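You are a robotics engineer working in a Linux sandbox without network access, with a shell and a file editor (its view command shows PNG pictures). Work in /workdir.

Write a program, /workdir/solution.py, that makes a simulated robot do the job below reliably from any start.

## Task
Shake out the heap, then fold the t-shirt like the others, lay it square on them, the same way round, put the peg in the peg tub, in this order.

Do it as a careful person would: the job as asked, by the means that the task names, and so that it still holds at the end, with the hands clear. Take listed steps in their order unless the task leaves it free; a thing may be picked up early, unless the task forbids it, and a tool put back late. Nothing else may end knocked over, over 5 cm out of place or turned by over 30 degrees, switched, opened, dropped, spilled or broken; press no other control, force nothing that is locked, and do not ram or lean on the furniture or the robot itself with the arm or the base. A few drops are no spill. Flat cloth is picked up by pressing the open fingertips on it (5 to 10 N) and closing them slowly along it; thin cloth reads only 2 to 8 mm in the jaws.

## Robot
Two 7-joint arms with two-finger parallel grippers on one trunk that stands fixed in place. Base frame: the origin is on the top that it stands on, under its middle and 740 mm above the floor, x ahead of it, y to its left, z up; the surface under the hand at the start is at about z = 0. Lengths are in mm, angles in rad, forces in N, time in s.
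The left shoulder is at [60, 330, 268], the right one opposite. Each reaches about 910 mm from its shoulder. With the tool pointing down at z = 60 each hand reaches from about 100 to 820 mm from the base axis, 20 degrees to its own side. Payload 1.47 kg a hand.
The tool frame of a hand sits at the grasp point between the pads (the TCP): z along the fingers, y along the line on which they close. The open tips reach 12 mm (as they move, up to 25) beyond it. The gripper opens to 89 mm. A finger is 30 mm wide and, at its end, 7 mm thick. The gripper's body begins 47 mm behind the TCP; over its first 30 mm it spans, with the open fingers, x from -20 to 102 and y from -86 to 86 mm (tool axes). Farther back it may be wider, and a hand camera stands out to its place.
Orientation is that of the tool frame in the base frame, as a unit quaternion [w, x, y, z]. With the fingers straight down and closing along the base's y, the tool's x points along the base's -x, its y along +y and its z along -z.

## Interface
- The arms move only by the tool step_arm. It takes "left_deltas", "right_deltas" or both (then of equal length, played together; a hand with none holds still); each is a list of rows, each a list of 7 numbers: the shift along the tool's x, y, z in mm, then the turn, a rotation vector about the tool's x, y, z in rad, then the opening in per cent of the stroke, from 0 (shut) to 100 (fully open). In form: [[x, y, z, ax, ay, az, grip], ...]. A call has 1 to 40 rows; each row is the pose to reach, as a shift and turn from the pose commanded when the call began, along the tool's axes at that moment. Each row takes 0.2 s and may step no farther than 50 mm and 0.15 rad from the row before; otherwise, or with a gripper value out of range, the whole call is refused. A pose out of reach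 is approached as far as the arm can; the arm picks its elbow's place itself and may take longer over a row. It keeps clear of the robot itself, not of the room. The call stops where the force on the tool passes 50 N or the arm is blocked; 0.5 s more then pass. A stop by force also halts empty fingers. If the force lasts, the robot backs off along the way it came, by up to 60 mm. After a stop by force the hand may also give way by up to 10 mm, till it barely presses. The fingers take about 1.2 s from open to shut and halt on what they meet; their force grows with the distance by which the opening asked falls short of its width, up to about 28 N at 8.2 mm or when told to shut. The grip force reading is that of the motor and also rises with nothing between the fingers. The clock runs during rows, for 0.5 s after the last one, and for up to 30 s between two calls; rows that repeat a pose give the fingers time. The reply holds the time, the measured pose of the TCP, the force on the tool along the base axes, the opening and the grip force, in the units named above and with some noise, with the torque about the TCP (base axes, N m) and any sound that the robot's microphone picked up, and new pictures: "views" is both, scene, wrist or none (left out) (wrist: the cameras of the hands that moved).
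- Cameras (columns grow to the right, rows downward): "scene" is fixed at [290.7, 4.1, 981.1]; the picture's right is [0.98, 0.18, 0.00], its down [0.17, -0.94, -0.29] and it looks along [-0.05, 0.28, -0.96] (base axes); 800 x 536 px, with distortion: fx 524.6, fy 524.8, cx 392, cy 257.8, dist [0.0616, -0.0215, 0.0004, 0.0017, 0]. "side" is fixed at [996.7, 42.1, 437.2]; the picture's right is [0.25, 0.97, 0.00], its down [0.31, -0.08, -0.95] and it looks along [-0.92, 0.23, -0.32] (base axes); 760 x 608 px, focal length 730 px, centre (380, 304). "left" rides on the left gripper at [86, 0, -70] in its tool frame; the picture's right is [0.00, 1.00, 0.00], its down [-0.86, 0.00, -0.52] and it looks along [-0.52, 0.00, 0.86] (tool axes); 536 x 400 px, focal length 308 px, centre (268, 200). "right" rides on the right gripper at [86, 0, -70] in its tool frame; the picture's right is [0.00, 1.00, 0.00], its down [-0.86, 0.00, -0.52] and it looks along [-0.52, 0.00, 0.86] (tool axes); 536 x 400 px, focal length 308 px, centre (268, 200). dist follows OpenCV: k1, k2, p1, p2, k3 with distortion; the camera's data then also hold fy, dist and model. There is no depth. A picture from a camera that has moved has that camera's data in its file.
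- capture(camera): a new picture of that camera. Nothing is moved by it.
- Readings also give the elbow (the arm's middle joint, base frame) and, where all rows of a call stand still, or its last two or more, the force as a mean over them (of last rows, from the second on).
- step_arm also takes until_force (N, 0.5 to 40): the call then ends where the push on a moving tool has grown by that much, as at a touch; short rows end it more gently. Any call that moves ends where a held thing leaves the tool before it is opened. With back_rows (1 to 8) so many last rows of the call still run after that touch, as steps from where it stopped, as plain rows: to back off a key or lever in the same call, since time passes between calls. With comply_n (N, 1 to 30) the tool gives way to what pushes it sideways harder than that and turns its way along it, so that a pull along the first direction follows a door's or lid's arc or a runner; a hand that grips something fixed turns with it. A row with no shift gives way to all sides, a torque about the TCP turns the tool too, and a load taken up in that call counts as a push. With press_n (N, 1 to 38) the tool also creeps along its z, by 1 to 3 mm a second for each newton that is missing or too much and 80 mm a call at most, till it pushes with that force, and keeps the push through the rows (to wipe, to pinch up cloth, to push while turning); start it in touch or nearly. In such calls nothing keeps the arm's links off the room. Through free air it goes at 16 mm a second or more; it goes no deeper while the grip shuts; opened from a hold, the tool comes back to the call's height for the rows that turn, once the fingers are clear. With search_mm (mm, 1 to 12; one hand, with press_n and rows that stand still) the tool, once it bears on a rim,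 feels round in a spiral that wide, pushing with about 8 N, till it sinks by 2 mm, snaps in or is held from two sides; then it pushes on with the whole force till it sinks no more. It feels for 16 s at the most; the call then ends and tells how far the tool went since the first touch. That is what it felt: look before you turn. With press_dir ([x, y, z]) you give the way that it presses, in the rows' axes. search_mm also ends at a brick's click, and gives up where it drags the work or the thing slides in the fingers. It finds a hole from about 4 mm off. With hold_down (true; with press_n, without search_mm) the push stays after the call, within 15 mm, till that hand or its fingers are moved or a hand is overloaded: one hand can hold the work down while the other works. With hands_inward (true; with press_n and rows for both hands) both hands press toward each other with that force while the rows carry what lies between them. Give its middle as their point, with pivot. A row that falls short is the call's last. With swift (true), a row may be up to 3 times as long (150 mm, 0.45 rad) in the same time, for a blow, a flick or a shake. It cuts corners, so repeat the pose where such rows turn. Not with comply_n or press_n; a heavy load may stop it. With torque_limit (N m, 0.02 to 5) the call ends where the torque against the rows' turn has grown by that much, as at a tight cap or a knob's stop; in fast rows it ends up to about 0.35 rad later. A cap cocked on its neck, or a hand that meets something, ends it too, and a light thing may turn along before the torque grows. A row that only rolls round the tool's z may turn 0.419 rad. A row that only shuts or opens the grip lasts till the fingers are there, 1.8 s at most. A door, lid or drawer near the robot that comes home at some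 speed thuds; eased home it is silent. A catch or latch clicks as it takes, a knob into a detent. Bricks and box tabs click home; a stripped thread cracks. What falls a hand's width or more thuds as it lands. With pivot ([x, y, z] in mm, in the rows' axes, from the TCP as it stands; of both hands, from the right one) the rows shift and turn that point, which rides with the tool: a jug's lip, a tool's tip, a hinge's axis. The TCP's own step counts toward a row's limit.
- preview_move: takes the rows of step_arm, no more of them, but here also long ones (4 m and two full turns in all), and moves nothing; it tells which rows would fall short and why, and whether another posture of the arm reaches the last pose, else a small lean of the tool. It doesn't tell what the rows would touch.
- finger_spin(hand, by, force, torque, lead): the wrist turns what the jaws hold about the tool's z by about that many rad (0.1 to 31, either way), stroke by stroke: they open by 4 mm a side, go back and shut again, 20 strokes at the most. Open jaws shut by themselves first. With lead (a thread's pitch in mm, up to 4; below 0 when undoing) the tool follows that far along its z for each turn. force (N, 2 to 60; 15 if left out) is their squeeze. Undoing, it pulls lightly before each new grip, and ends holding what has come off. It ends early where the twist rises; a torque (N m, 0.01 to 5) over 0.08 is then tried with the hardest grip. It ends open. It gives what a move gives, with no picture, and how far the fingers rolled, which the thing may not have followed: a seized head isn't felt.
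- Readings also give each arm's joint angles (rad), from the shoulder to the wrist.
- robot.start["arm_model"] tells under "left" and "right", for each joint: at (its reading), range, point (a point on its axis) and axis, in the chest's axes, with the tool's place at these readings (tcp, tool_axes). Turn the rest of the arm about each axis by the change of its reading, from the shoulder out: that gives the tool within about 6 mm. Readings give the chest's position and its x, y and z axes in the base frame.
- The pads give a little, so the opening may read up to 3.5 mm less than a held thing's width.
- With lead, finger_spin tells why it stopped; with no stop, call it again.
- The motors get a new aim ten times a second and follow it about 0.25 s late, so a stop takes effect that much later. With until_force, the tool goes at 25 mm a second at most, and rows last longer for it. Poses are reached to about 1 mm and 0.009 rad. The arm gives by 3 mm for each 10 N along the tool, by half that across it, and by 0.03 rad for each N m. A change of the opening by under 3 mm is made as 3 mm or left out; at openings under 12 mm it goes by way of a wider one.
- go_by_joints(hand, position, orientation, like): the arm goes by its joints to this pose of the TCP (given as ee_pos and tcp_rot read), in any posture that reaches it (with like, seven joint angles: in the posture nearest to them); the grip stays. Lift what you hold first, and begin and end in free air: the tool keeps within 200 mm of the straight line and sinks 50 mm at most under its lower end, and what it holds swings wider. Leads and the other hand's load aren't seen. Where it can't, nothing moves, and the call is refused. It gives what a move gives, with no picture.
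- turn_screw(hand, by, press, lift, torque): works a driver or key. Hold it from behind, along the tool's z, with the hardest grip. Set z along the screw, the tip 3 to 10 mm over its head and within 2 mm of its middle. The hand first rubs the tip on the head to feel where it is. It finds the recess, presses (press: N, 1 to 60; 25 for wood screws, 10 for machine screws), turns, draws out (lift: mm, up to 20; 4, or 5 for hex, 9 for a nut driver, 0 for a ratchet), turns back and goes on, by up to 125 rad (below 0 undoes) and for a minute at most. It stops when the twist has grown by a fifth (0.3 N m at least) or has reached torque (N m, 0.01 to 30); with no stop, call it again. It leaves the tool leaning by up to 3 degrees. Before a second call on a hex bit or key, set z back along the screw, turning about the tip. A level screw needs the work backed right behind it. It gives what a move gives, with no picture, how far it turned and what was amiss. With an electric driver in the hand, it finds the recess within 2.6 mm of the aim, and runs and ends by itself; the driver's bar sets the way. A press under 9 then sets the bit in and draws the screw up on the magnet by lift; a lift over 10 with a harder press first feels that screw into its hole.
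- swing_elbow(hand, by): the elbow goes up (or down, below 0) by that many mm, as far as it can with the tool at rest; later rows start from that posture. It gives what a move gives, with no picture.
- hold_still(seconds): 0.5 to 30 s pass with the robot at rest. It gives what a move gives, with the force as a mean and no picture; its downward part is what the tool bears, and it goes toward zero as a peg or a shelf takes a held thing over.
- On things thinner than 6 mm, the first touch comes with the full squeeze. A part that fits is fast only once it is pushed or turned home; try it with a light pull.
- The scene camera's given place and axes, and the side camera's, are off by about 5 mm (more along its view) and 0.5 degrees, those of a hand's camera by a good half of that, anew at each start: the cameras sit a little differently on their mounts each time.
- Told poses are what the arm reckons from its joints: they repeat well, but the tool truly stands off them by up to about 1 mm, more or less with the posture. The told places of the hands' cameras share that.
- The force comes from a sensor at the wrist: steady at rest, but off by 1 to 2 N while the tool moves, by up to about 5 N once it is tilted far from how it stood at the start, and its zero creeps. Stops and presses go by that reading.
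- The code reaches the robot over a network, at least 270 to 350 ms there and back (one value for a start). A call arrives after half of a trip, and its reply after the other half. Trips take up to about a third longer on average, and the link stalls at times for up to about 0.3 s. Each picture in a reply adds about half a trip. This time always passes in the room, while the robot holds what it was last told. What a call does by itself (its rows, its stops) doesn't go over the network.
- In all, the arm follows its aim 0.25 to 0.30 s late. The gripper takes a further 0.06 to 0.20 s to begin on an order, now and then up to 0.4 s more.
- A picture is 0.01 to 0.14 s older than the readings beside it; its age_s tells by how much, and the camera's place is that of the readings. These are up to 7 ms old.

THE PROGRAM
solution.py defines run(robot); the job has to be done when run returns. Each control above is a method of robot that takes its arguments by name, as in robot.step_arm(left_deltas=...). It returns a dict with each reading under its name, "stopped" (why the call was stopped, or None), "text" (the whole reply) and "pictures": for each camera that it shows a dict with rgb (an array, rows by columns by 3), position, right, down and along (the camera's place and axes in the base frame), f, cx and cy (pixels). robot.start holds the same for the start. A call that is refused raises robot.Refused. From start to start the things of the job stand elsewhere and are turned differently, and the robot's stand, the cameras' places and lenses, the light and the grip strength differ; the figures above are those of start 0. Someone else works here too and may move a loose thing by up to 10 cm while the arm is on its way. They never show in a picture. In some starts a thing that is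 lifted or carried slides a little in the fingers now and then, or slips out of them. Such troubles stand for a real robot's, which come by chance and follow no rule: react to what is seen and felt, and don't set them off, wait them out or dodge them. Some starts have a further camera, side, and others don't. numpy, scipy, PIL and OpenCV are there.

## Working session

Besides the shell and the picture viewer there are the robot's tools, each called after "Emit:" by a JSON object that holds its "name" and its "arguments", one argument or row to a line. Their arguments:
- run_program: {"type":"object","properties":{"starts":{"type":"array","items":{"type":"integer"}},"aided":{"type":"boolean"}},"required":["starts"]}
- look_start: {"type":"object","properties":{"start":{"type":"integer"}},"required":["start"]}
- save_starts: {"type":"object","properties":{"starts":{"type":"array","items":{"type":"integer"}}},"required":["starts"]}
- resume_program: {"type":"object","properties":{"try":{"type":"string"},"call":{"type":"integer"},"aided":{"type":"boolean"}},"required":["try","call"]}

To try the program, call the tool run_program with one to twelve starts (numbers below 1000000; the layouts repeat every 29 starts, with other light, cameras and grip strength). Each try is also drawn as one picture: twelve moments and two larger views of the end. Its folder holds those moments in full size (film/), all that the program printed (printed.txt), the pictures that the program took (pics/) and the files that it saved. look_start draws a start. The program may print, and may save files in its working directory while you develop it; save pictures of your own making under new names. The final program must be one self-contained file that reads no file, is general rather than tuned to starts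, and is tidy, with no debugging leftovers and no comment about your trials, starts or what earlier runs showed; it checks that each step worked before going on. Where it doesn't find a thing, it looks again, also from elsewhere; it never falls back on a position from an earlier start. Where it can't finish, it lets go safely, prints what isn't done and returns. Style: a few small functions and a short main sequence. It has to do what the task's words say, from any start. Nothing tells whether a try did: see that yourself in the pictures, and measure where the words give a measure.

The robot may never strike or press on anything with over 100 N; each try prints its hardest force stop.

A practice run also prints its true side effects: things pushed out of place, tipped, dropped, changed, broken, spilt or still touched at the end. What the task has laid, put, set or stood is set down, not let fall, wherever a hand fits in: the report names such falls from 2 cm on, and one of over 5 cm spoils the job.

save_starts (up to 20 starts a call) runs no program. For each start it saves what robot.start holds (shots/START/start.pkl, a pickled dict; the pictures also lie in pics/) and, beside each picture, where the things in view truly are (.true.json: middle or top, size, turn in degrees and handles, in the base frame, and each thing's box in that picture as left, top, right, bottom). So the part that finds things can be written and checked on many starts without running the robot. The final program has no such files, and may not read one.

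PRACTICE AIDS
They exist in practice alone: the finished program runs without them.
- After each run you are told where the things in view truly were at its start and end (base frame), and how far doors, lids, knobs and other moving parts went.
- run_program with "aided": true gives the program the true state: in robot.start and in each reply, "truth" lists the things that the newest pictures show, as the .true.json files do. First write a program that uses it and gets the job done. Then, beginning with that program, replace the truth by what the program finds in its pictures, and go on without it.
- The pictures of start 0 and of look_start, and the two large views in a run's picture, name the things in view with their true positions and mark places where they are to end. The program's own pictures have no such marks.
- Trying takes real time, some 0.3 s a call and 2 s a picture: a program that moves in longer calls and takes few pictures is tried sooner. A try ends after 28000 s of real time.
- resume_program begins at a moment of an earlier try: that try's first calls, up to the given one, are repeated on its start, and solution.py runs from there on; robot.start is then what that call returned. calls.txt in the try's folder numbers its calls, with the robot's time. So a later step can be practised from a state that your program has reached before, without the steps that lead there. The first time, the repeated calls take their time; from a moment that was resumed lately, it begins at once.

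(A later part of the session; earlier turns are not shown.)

View /workdir/v/a.jpg

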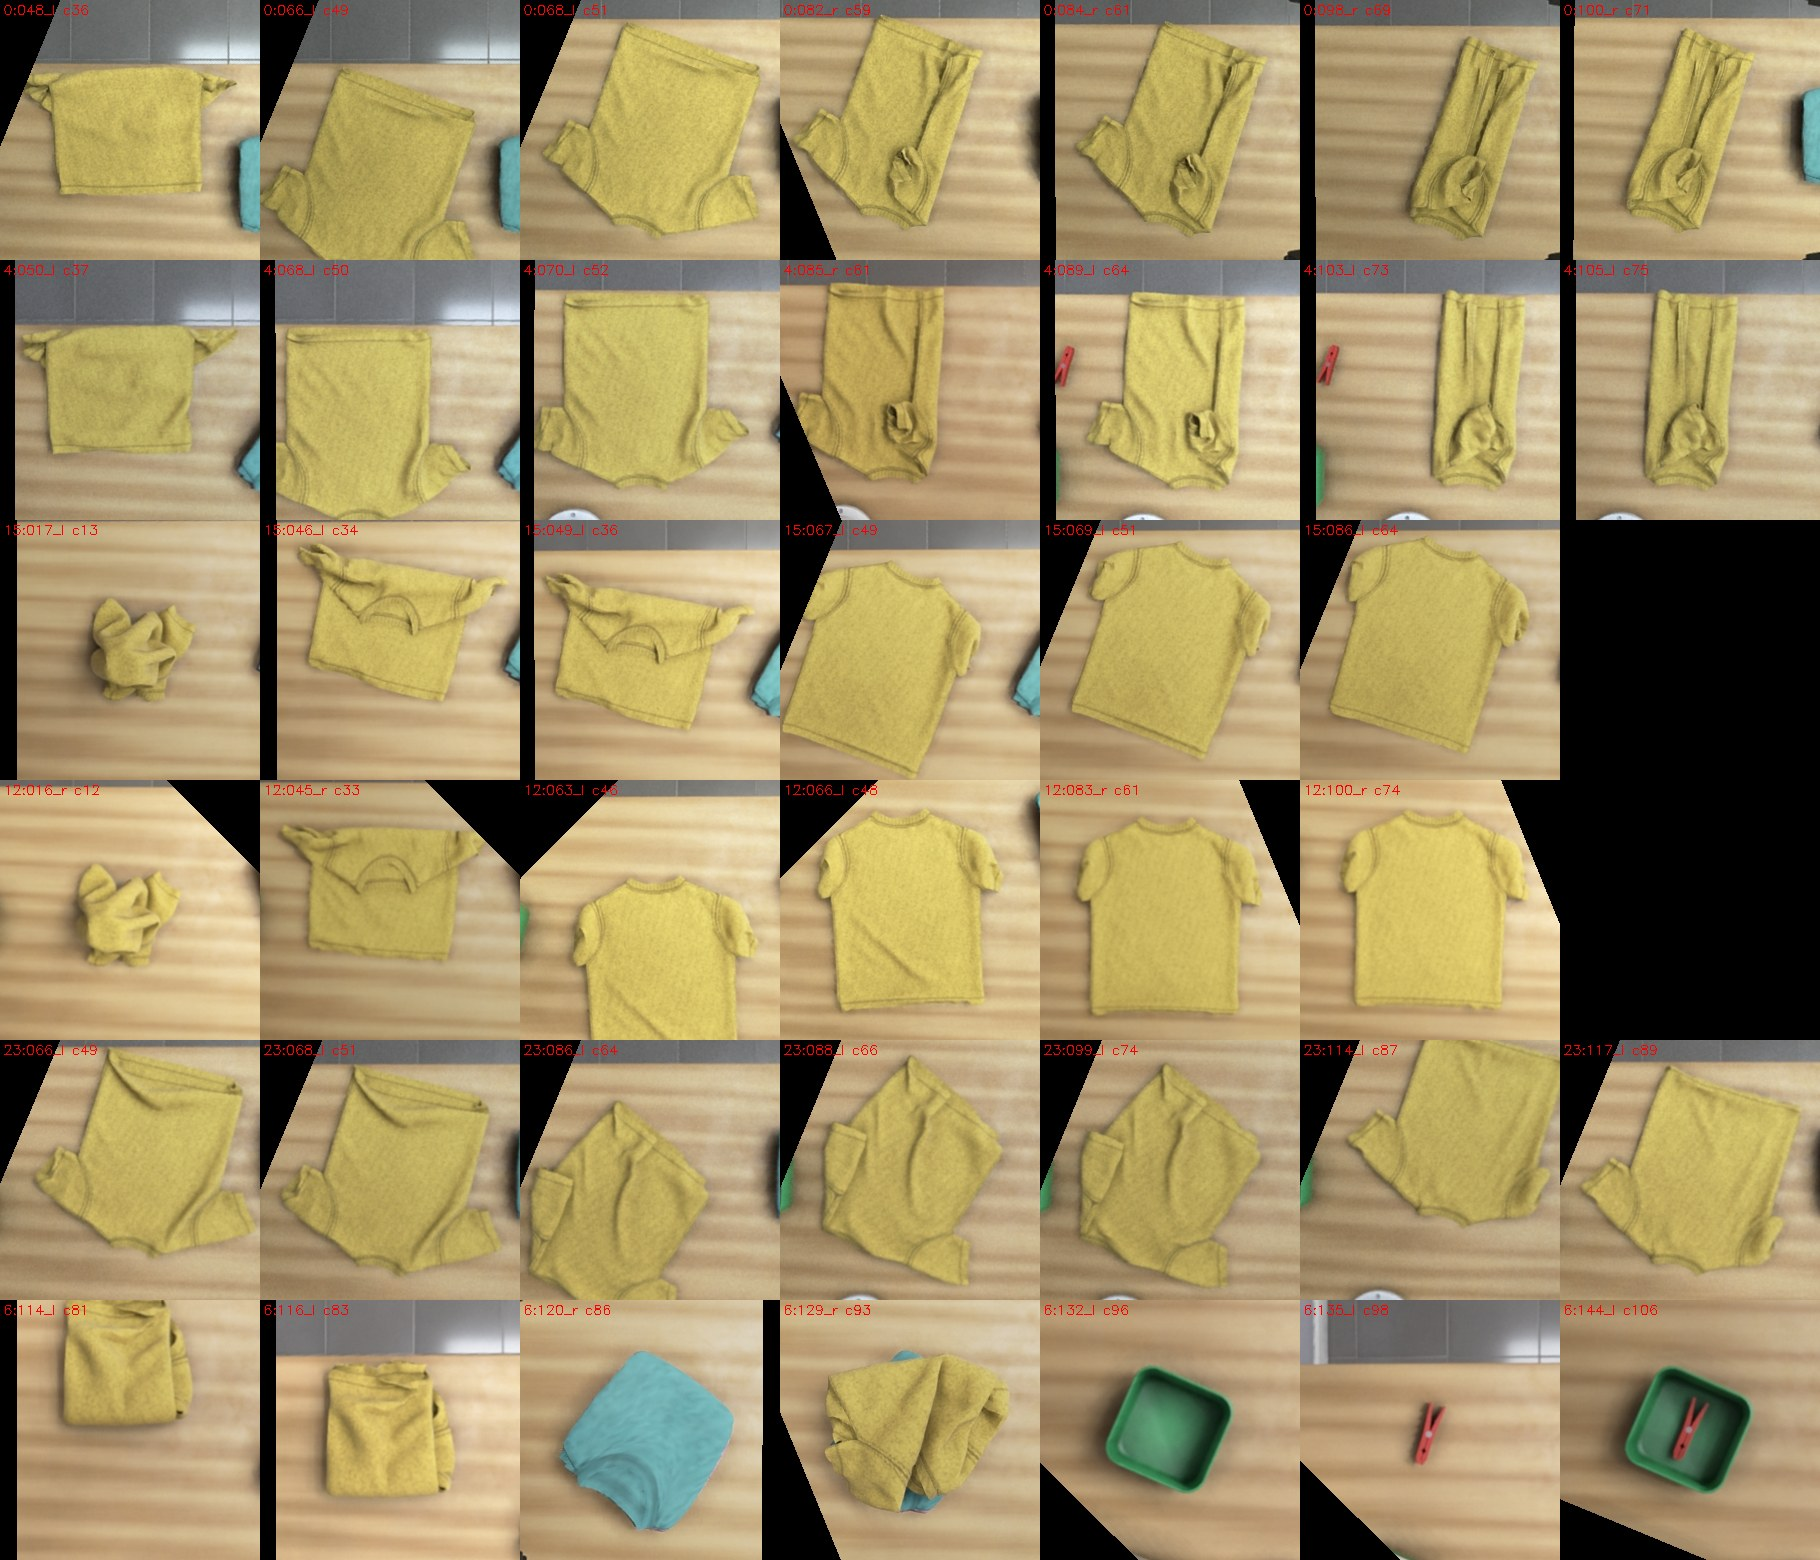

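```bash
cd /workdir && cat src/motion.py
```

```text
import cv2
import numpy as np
from scipy import ndimage
from scipy.spatial.transform import Rotation

HANDS = ("left", "right")
SIDE = {"left": 1, "right": -1}
OTHER = {"left": "right", "right": "left"}
SHOULDER = {"left": np.array([60.0, 330.0]), "right": np.array([60.0, -330.0])}
TIP = 25.0                        # shut fingertips reach this far beyond the TCP
WRIST = 247.0                     # from the TCP back to the wrist's centre
CAMERA = np.array([86.0, 0.0, -70.0])
VIEW_LEAN = 0.33                  # at this lean, what is under the camera shows clear of the fingers
WRIST_GAP = 150.0                 # least distance between the two wrists
ROLL_RANGE = 2.8                  # usable wrist roll to either side of the arm's plane

BODY_WIDTH, BODY_LENGTH, SLEEVE_SPAN = 248.0, 338.0, 375.0      # the shirt, lying flat


class Trouble(Exception):
    """A step did not work out."""


# ---------------------------------------------------------------- geometry

def unit(angle):
    return np.array([np.cos(angle), np.sin(angle)])


def angle_of(v):
    return float(np.arctan2(v[1], v[0]))


def norm(v):
    return np.linalg.norm(v, axis=-1)


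def wrap(angle, period=2 * np.pi):
    return (angle + period / 2) % period - period / 2


class Frame:
    """A place on the table with a direction: coordinates are (along it, to its left)."""

    def __init__(self, origin, angle):
        self.origin, self.angle = np.array(origin, float), angle
        self.axes = np.array([unit(angle), unit(angle + np.pi / 2)])

    def world(self, local):
        return self.origin + np.asarray(local, float) @ self.axes

    def local(self, xy):
        return (xy - self.origin) @ self.axes.T

    def moved(self, local):
        return Frame(self.world(local), self.angle)

    def turned(self, angle):
        return Frame(self.origin, self.angle + angle)


def pose(xy, z, heading, grip, lean=(0.0, 0.0)):
    """A hand's state: fingertips' place, direction of the tool's x, way the wrist tips, opening."""
    return np.array([xy[0], xy[1], z, heading, lean[0], lean[1], grip], float)


def rotation(p):
    return Rotation.from_rotvec([-p[5], p[4], 0]) * Rotation.from_euler("xz", [np.pi, p[3]])


def changed(p, shift=(0, 0, 0), grip=None):
    q = p.copy()
    q[:3] += shift
    q[6] = p[6] if grip is None else grip
    return q


def wrist_offset(hand, p):
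    """From the shoulder to the wrist, seen from above."""
    return p[:2] + (WRIST + TIP) * p[4:6] * np.sinc(norm(p[4:6]) / np.pi) - SHOULDER[hand]


def reach_range(z):
    """How near to and far from its shoulder a wrist may be; any nearer, the elbow swings out behind."""
    return 230 + 0.25 * np.clip(z - 25, 0, 250), 70 + np.sqrt(620 ** 2 - z ** 2)


def strain(hand, p):
    """Zero for a pose that the arm takes with ease, else about the millimetres that it is out."""
    out = wrist_offset(hand, p)
    near, far = reach_range(p[2])
    roll = abs(p[3] - angle_of(out))
    crowded = max(260 - norm(p[:2] - SHOULDER[OTHER[hand]]), 0)
    return max(near - norm(out), norm(out) - far, 0) + 200 * max(roll - ROLL_RANGE, 0) + crowded


def fitted(hand, p):
    """The pose with the lean and the roll that the arm needs to get there."""
    q, out = p.copy(), wrist_offset(hand, p)
    plane = angle_of(out)
    q[4:6] += unit(plane) * (np.clip(norm(out), *reach_range(p[2])) - norm(out)) / WRIST
    q[3] = np.clip(q[3], plane - ROLL_RANGE, plane + ROLL_RANGE)
    return q


def fitted_together(poses):
    """Poses for one hand or both, leaning the wrists apart where they would meet."""
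    poses = {h: fitted(h, p) for h, p in poses.items()}
    for _ in range(3 * (len(poses) - 1)):
        gap = np.subtract(*[SHOULDER[h] + wrist_offset(h, poses[h]) for h in HANDS])
        push = np.append(np.zeros(4), [*unit(angle_of(gap)), 0]) * max(WRIST_GAP - norm(gap), 0) / (2 * WRIST)
        poses = {h: fitted(h, p + SIDE[h] * push) for h, p in poses.items()}
    return poses


def view_pose(xy, height, heading, offset=(0.0, 0.0)):
    """The pose that puts the hand's camera at xy + offset and shows xy clear of the fingers."""
    u = unit(heading)
    p = pose((0, 0), 0, heading, 100, (np.arctan(u @ offset / height) - VIEW_LEAN) * u)
    p[:3] = np.append(xy + offset, height) + rotation(p).apply([0, 0, TIP] - CAMERA)
    return p


# ---------------------------------------------------------------- arms

class Arms:
    """Moves the hands along waypoints given in the base frame."""

    def __init__(self, robot):
        self.robot, self.reply = robot, robot.start
        self.grip = {h: 100.0 if self.width(h) > 12 else 0.0 for h in HANDS}

    def width(self, hand):
        return self.reply[hand + "_width"]

    def measured(self, hand):
        w, x, y, z = self.reply[hand + "_tcp_rot"]
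        return np.array(self.reply[hand + "_ee_pos"], float), Rotation.from_quat([x, y, z, w])

    def now(self, hand):
        tcp, turn = self.measured(hand)
        up = -turn.apply([0, 0, 1])
        tip = tcp - TIP * up
        p = pose(tip, tip[2], 0, self.grip[hand], unit(angle_of(up)) * np.arccos(np.clip(up[2], -1, 1)))
        heading = angle_of((Rotation.from_rotvec([p[5], -p[4], 0]) * turn).apply([1, 0, 0]))
        rough = angle_of(wrist_offset(hand, p)) + SIDE[hand] * self.reply[hand + "_joint angles"][6]
        p[3] = rough + wrap(heading - rough)
        return p

    def rows(self, hand, path):
        tcp, turn = self.measured(hand)
        back = turn.inv()
        return [[*back.apply(p[:3] - rotation(p).apply([0, 0, TIP]) - tcp).tolist(),
                 *(back * rotation(p)).as_rotvec().tolist(), float(p[6])] for p in path]

    def play(self, paths, **options):
        """Runs one pose a row; tells whether the hands got to the end."""
        for first in range(0, len(next(iter(paths.values()))), 40):
            part = {h: path[first:first + 40] for h, path in paths.items()}
            self.reply = self.robot.step_arm(**{h + "_deltas": self.rows(h, p) for h, p in part.items()},
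                                             views="none", **options)
            self.grip.update({h: p[-1][6] for h, p in part.items()})
            if self.reply["stopped"] or "out of reach" in self.reply["text"]:
                return False
        return True

    def move(self, ways, step=42.0, rest=0, **options):
        """Goes through each hand's waypoints, the hands in step with each other."""
        paths = {h: [self.now(h)] for h in ways}
        for goals in zip(*ways.values()):
            lines = np.linspace([paths[h][-1] for h in ways], goals, 21)
            fine = np.stack([lines[0]] + [list(fitted_together(dict(zip(ways, ps))).values()) for ps in lines[1:]], 1)
            change = np.diff(fine, axis=1)
            cost = np.maximum(norm(change[..., :3]) / step, norm(change[..., 3:6]) / 0.13).max(axis=0)
            spent = np.append(0, np.cumsum(cost + 1e-6))
            marks = np.linspace(0, spent[-1], int(spent[-1]) + 2)[1:]
            for h, line, goal in zip(ways, fine, goals):
                paths[h] += [np.append([np.interp(m, spent, c) for c in line.T[:6]], goal[6]) for m in marks]
        return self.play({h: path[1:] + path[-1:] * rest for h, path in paths.items()}, **options)

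    def go(self, ways, **options):
        if not self.move(ways, **options):
            raise Trouble(self.reply["stopped"] or "a pose is out of reach")

    def can_reach(self, ways):
        steps = [fitted_together(dict(zip(ways, goals))) for goals in zip(*ways.values())]
        rows = {h + "_deltas": self.rows(h, [step[h] for step in steps]) for h in ways}
        text = self.robot.preview_move(**rows)["text"]
        return "short by" not in text

    def park(self, *hands):
        rest = {h: pose((410, SIDE[h] * 380), 290, SIDE[h] * np.pi / 2, 100) for h in hands}
        ways = {h: [p] for h, p in rest.items() if norm(self.now(h)[:3] - p[:3]) > 20}
        if ways:
            self.go(ways)

    def choose(self, ways, cost=lambda way: 0):
        """The hand and the way that are easiest to take; the other hand makes room."""
        def effort(hand, way):
            p = now[hand]
            travel = 0.04 * norm(way[0][:2] - p[:2]) + 8 * (abs(way[0][3] - p[3]) + abs(way[-1][3] - way[0][3]))
            return max(strain(hand, q) for q in way) + travel + cost(way)
        now = {h: self.now(h) for h in HANDS}
        hand, way = min(((h, way) for h in HANDS for way in ways), key=lambda option: effort(*option))
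        self.park(OTHER[hand])
        return hand, way

    def pinch(self, poses, thickness=0.0):
        """Presses the open fingertips on the cloth and closes them slowly; tells whether all hold some."""
        self.go({h: [changed(p, (0, 0, z)) for z in (130, 30 + thickness, 14 + thickness, 6 + thickness)]
                 for h, p in poses.items()})
        opening = max(p[6] for p in poses.values())
        grips = [opening] * 3 + list(np.arange(opening - 7, 14, -7)) + [0, 0]
        self.play({h: [changed(self.now(h), grip=g) for g in grips] for h in poses}, press_n=7)
        return self.holding(*poses)

    def holding(self, *hands):
        return all(self.grip[h] == 0 and self.width(h) > 0.8 for h in hands)

    def release(self, *hands, opening=30, sweep=(0, 0, 0)):
        """Opens the fingers a little, strokes the cloth's end flat by sweep and takes the hands up."""
        def way(p):
            swept = changed(p, sweep)
            out = changed(swept, rotation(p).apply([0, 0, -50]))
            return [p, p, swept, out, changed(out, (0, 0, 80))]
        self.move({h: way(changed(self.now(h), grip=opening)) for h in hands}, step=25)
```

```bash
cd /workdir && cat src/vision.py
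```

```text
# ---------------------------------------------------------------- pictures

CELL = 1.5
ORIGIN = np.array([-120.0, -720.0])
GRID = ORIGIN + CELL * np.moveaxis(np.mgrid[:630, :960], 0, -1)


def cells(xy):
    """Indices into a map of the table."""
    index = np.round((xy - ORIGIN) / CELL).astype(int)
    return tuple(np.moveaxis(np.clip(index, 0, np.array(GRID.shape[:2]) - 1), -1, 0))


def colours(picture):
    """Per pixel: green against red, blue against green and brightness, as logarithms."""
    r, g, b = np.moveaxis(np.log(cv2.GaussianBlur(picture["rgb"].astype(np.float32), (0, 0), 0.6) + 4), -1, 0)
    return np.dstack([g - r, b - g, g])


def wood_colour(picture):
    c = colours(picture)
    return np.median(c[(abs(c[..., 0] + 0.27) < 0.22) & (abs(c[..., 1] + 0.45) < 0.3) & (c[..., 2] > 4)], axis=0)


class Sight:
    """A picture, as maps of the table."""

    def __init__(self, picture, wood):
        self.picture, self.colours = picture, (colours(picture) - wood).astype(np.float32)

    def at(self, xy, z):
        """The colours seen at these places of the plane at height z; NaN outside the picture."""
        c = self.picture
        ray = np.dstack([xy, np.full(xy.shape[:2], z)]) - c["position"]
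        depth = np.maximum(ray @ c["along"], 1)
        x, y = ray @ c["right"] / depth, ray @ c["down"] / depth
        k1, k2, p1, p2, k3 = c.get("dist", np.zeros(5))
        r2 = np.minimum(x * x + y * y, 1.5)
        gain = 1 + r2 * (k1 + r2 * (k2 + r2 * k3))
        u = c["cx"] - 0.5 + c["f"] * (x * gain + 2 * p1 * x * y + p2 * (r2 + 2 * x * x))
        v = c["cy"] - 0.5 + c.get("fy", c["f"]) * (y * gain + 2 * p2 * x * y + p1 * (r2 + 2 * y * y))
        return cv2.remap(self.colours, u.astype(np.float32), v.astype(np.float32), cv2.INTER_LINEAR,
                         borderValue=(np.nan,) * 3)

    def mask(self, kind, z):
        a, b, light = np.moveaxis(self.at(GRID, z), -1, 0)
        yellow = 1.6 * a - b
        return {"table": (abs(a) < 0.3) & (yellow > -0.1) & (b < 0.15) & (light > -1.3),
                "shirt": (abs(a) < 0.3) & (yellow > 0.14),
                "pile": (a > 0.38) & (b > 0.12) & (light > -1.3),
                "tub": (a > 0.45) & (b < 0.1),
                "peg": (a < -0.33) & (b > -0.2)}[kind]


def largest(mask):
    """The largest patch of a mask, without specks or holes."""
    mask = cv2.morphologyEx(mask.astype(np.uint8), cv2.MORPH_OPEN, np.ones((3, 3)))
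    labels, count = ndimage.label(cv2.morphologyEx(mask, cv2.MORPH_CLOSE, np.ones((7, 7))))
    if not count:
        return labels > 0
    return ndimage.binary_fill_holes(labels == 1 + np.argmax(np.bincount(labels.ravel())[1:]))


def area(mask):
    return mask.sum() * CELL ** 2


def outline(mask):
    """Points a millimetre apart round a patch, counter-clockwise."""
    ring = max(cv2.findContours(mask.astype(np.uint8), cv2.RETR_EXTERNAL, cv2.CHAIN_APPROX_NONE)[0], key=len)
    ring = ndimage.gaussian_filter1d(ORIGIN + CELL * ring[:, 0, ::-1], 1, axis=0, mode="wrap")
    along = np.append(0, np.cumsum(norm(np.diff(ring, axis=0, append=ring[:1]))))
    return np.stack([np.interp(np.arange(along[-1]), along[:-1], c, period=along[-1]) for c in ring.T], -1)


def turning(ring, reach):
    """How sharply the outline turns at each point, between chords of that length."""
    ahead, behind = (np.roll(ring, -reach, 0) - ring) @ [1, 1j], (ring - np.roll(ring, reach, 0)) @ [1, 1j]
    return np.angle(ahead / behind)


def corners(ring, reach):
    turn = turning(ring, reach)
    return np.flatnonzero((turn == ndimage.maximum_filter1d(turn, 25, mode="wrap")) & (turn > 0.5))


def middle(mask):
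    return (GRID[mask].min(axis=0) + GRID[mask].max(axis=0)) / 2


def rectangle(mask):
    """The frame and the size of the rectangle that a patch fills, by its straight sides."""
    ring = outline(mask)
    angle = np.angle(np.sum(((np.roll(ring, -20, 0) - ring) @ [1, 1j]) ** 4)) / 4
    low, high = np.percentile(Frame((0, 0), angle).local(ring), [4, 96], axis=0)
    return Frame(Frame((0, 0), angle).world((low + high) / 2), angle), high - low


def neckline(sight, collar, z):
    """How clearly the low arc of a front neckline shows; the frame points inward from the collar's edge."""
    light = np.nan_to_num(sight.at(collar.world(np.moveaxis(np.mgrid[:90, -70:71], 0, -1)), z)[..., 2])
    dark = np.clip(ndimage.gaussian_filter(light, 4) - ndimage.gaussian_filter(light, 1), -0.04, 0.04) / 0.04
    t = np.linspace(-0.9, 0.9, 25)
    return max(ndimage.map_coordinates(dark, [depth - bow * (1 - np.cos(t)), 70 + shift + 42 * np.sin(t)], order=1).mean()
               for depth in range(36, 68) for shift in range(-15, 16, 3) for bow in (30, 45, 60))


def folded_shirt(sight, mask, z):
    """A folded shirt's frame (pointing away from its collar), length and width, and how well the collar shows."""
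    frame, size = rectangle(mask)
    ways = [(frame.turned(k * np.pi / 2), np.roll(size, k)) for k in range(4)]
    shows = [neckline(sight, way.moved((-size[0] / 2, 0)), z) for way, size in ways]
    return (*ways[int(np.argmax(shows))], max(shows))


def find_hem(mask):
    """The two corners of the hem (the body lies to the left of them), or None."""
    ring = outline(mask)
    skew, found = abs(turning(ring, 45) - np.pi / 2), corners(ring, 14)
    best, hem = 42, None
    for i in found:
        for j in found:
            edge = np.roll(ring, -i, 0)[:(j - i) % len(ring) + 1]
            span = norm(edge[-1] - edge[0])
            bulge = abs(Frame(edge[0], angle_of(edge[-1] - edge[0])).local(edge)[:, 1]).max()
            cost = bulge + abs(span - BODY_WIDTH) / 3 + 30 * min(skew[i], skew[j]) + 10 * max(skew[i], skew[j])
            if cost < best and abs(span - BODY_WIDTH) < 45:
                best, hem = cost, ring[[i, j]]
    return hem


def edges(frame, mask, stations):
    """Where a patch ends to the right and to the left of the frame's axis, at each station along it."""
    u, v = frame.local(GRID[mask]).T
    cuts = [v[abs(u - s) < 2] for s in stations]
    return np.array([(c.min(), c.max()) if len(c) else (0, 0) for c in cuts], float)


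def body_frame(mask, rough):
    """From the middle of the hem along the middle of the body."""
    stations = np.arange(25, 165, 10)
    slope, shift = np.polyfit(stations, edges(rough, mask, stations).mean(axis=1), 1)
    frame = rough.moved((0, shift)).turned(np.arctan(slope))
    u, v = frame.local(GRID[mask]).T
    return frame.moved((np.percentile(u[abs(v) < 30], 0.3) if (abs(v) < 30).any() else 0, 0))


def tip_pairs(masks):
    """Pairs of the cloth's corners that lie on the table, the sharpest and farthest apart first."""
    ring = outline(largest(np.sum(masks, axis=0) >= len(masks) - 1))
    votes = [(np.clip(turning(r, 8), 0, 1.4) * (norm(ring[:, None] - r) < 7)).max(axis=1) for r in map(outline, masks)]
    sharp = ndimage.gaussian_filter1d(np.sort(votes, axis=0)[1:].mean(axis=0), 3, mode="wrap")
    found = corners(ring, 12)
    pairs = [(norm(ring[i] - ring[j]) + 60 * (sharp[i] + sharp[j]), i, j) for i in found for j in found if i < j]
    return [ring[[i, j]] for _, i, j in sorted(pairs, reverse=True)]


def inside_corner(mask, corner, depth):
    """The place that deep in the cloth from one of its corners."""
    near = GRID[mask][norm(GRID[mask] - corner) < 35]
    return corner + depth * unit(angle_of(near.mean(axis=0) - corner)) if len(near) else corner
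```

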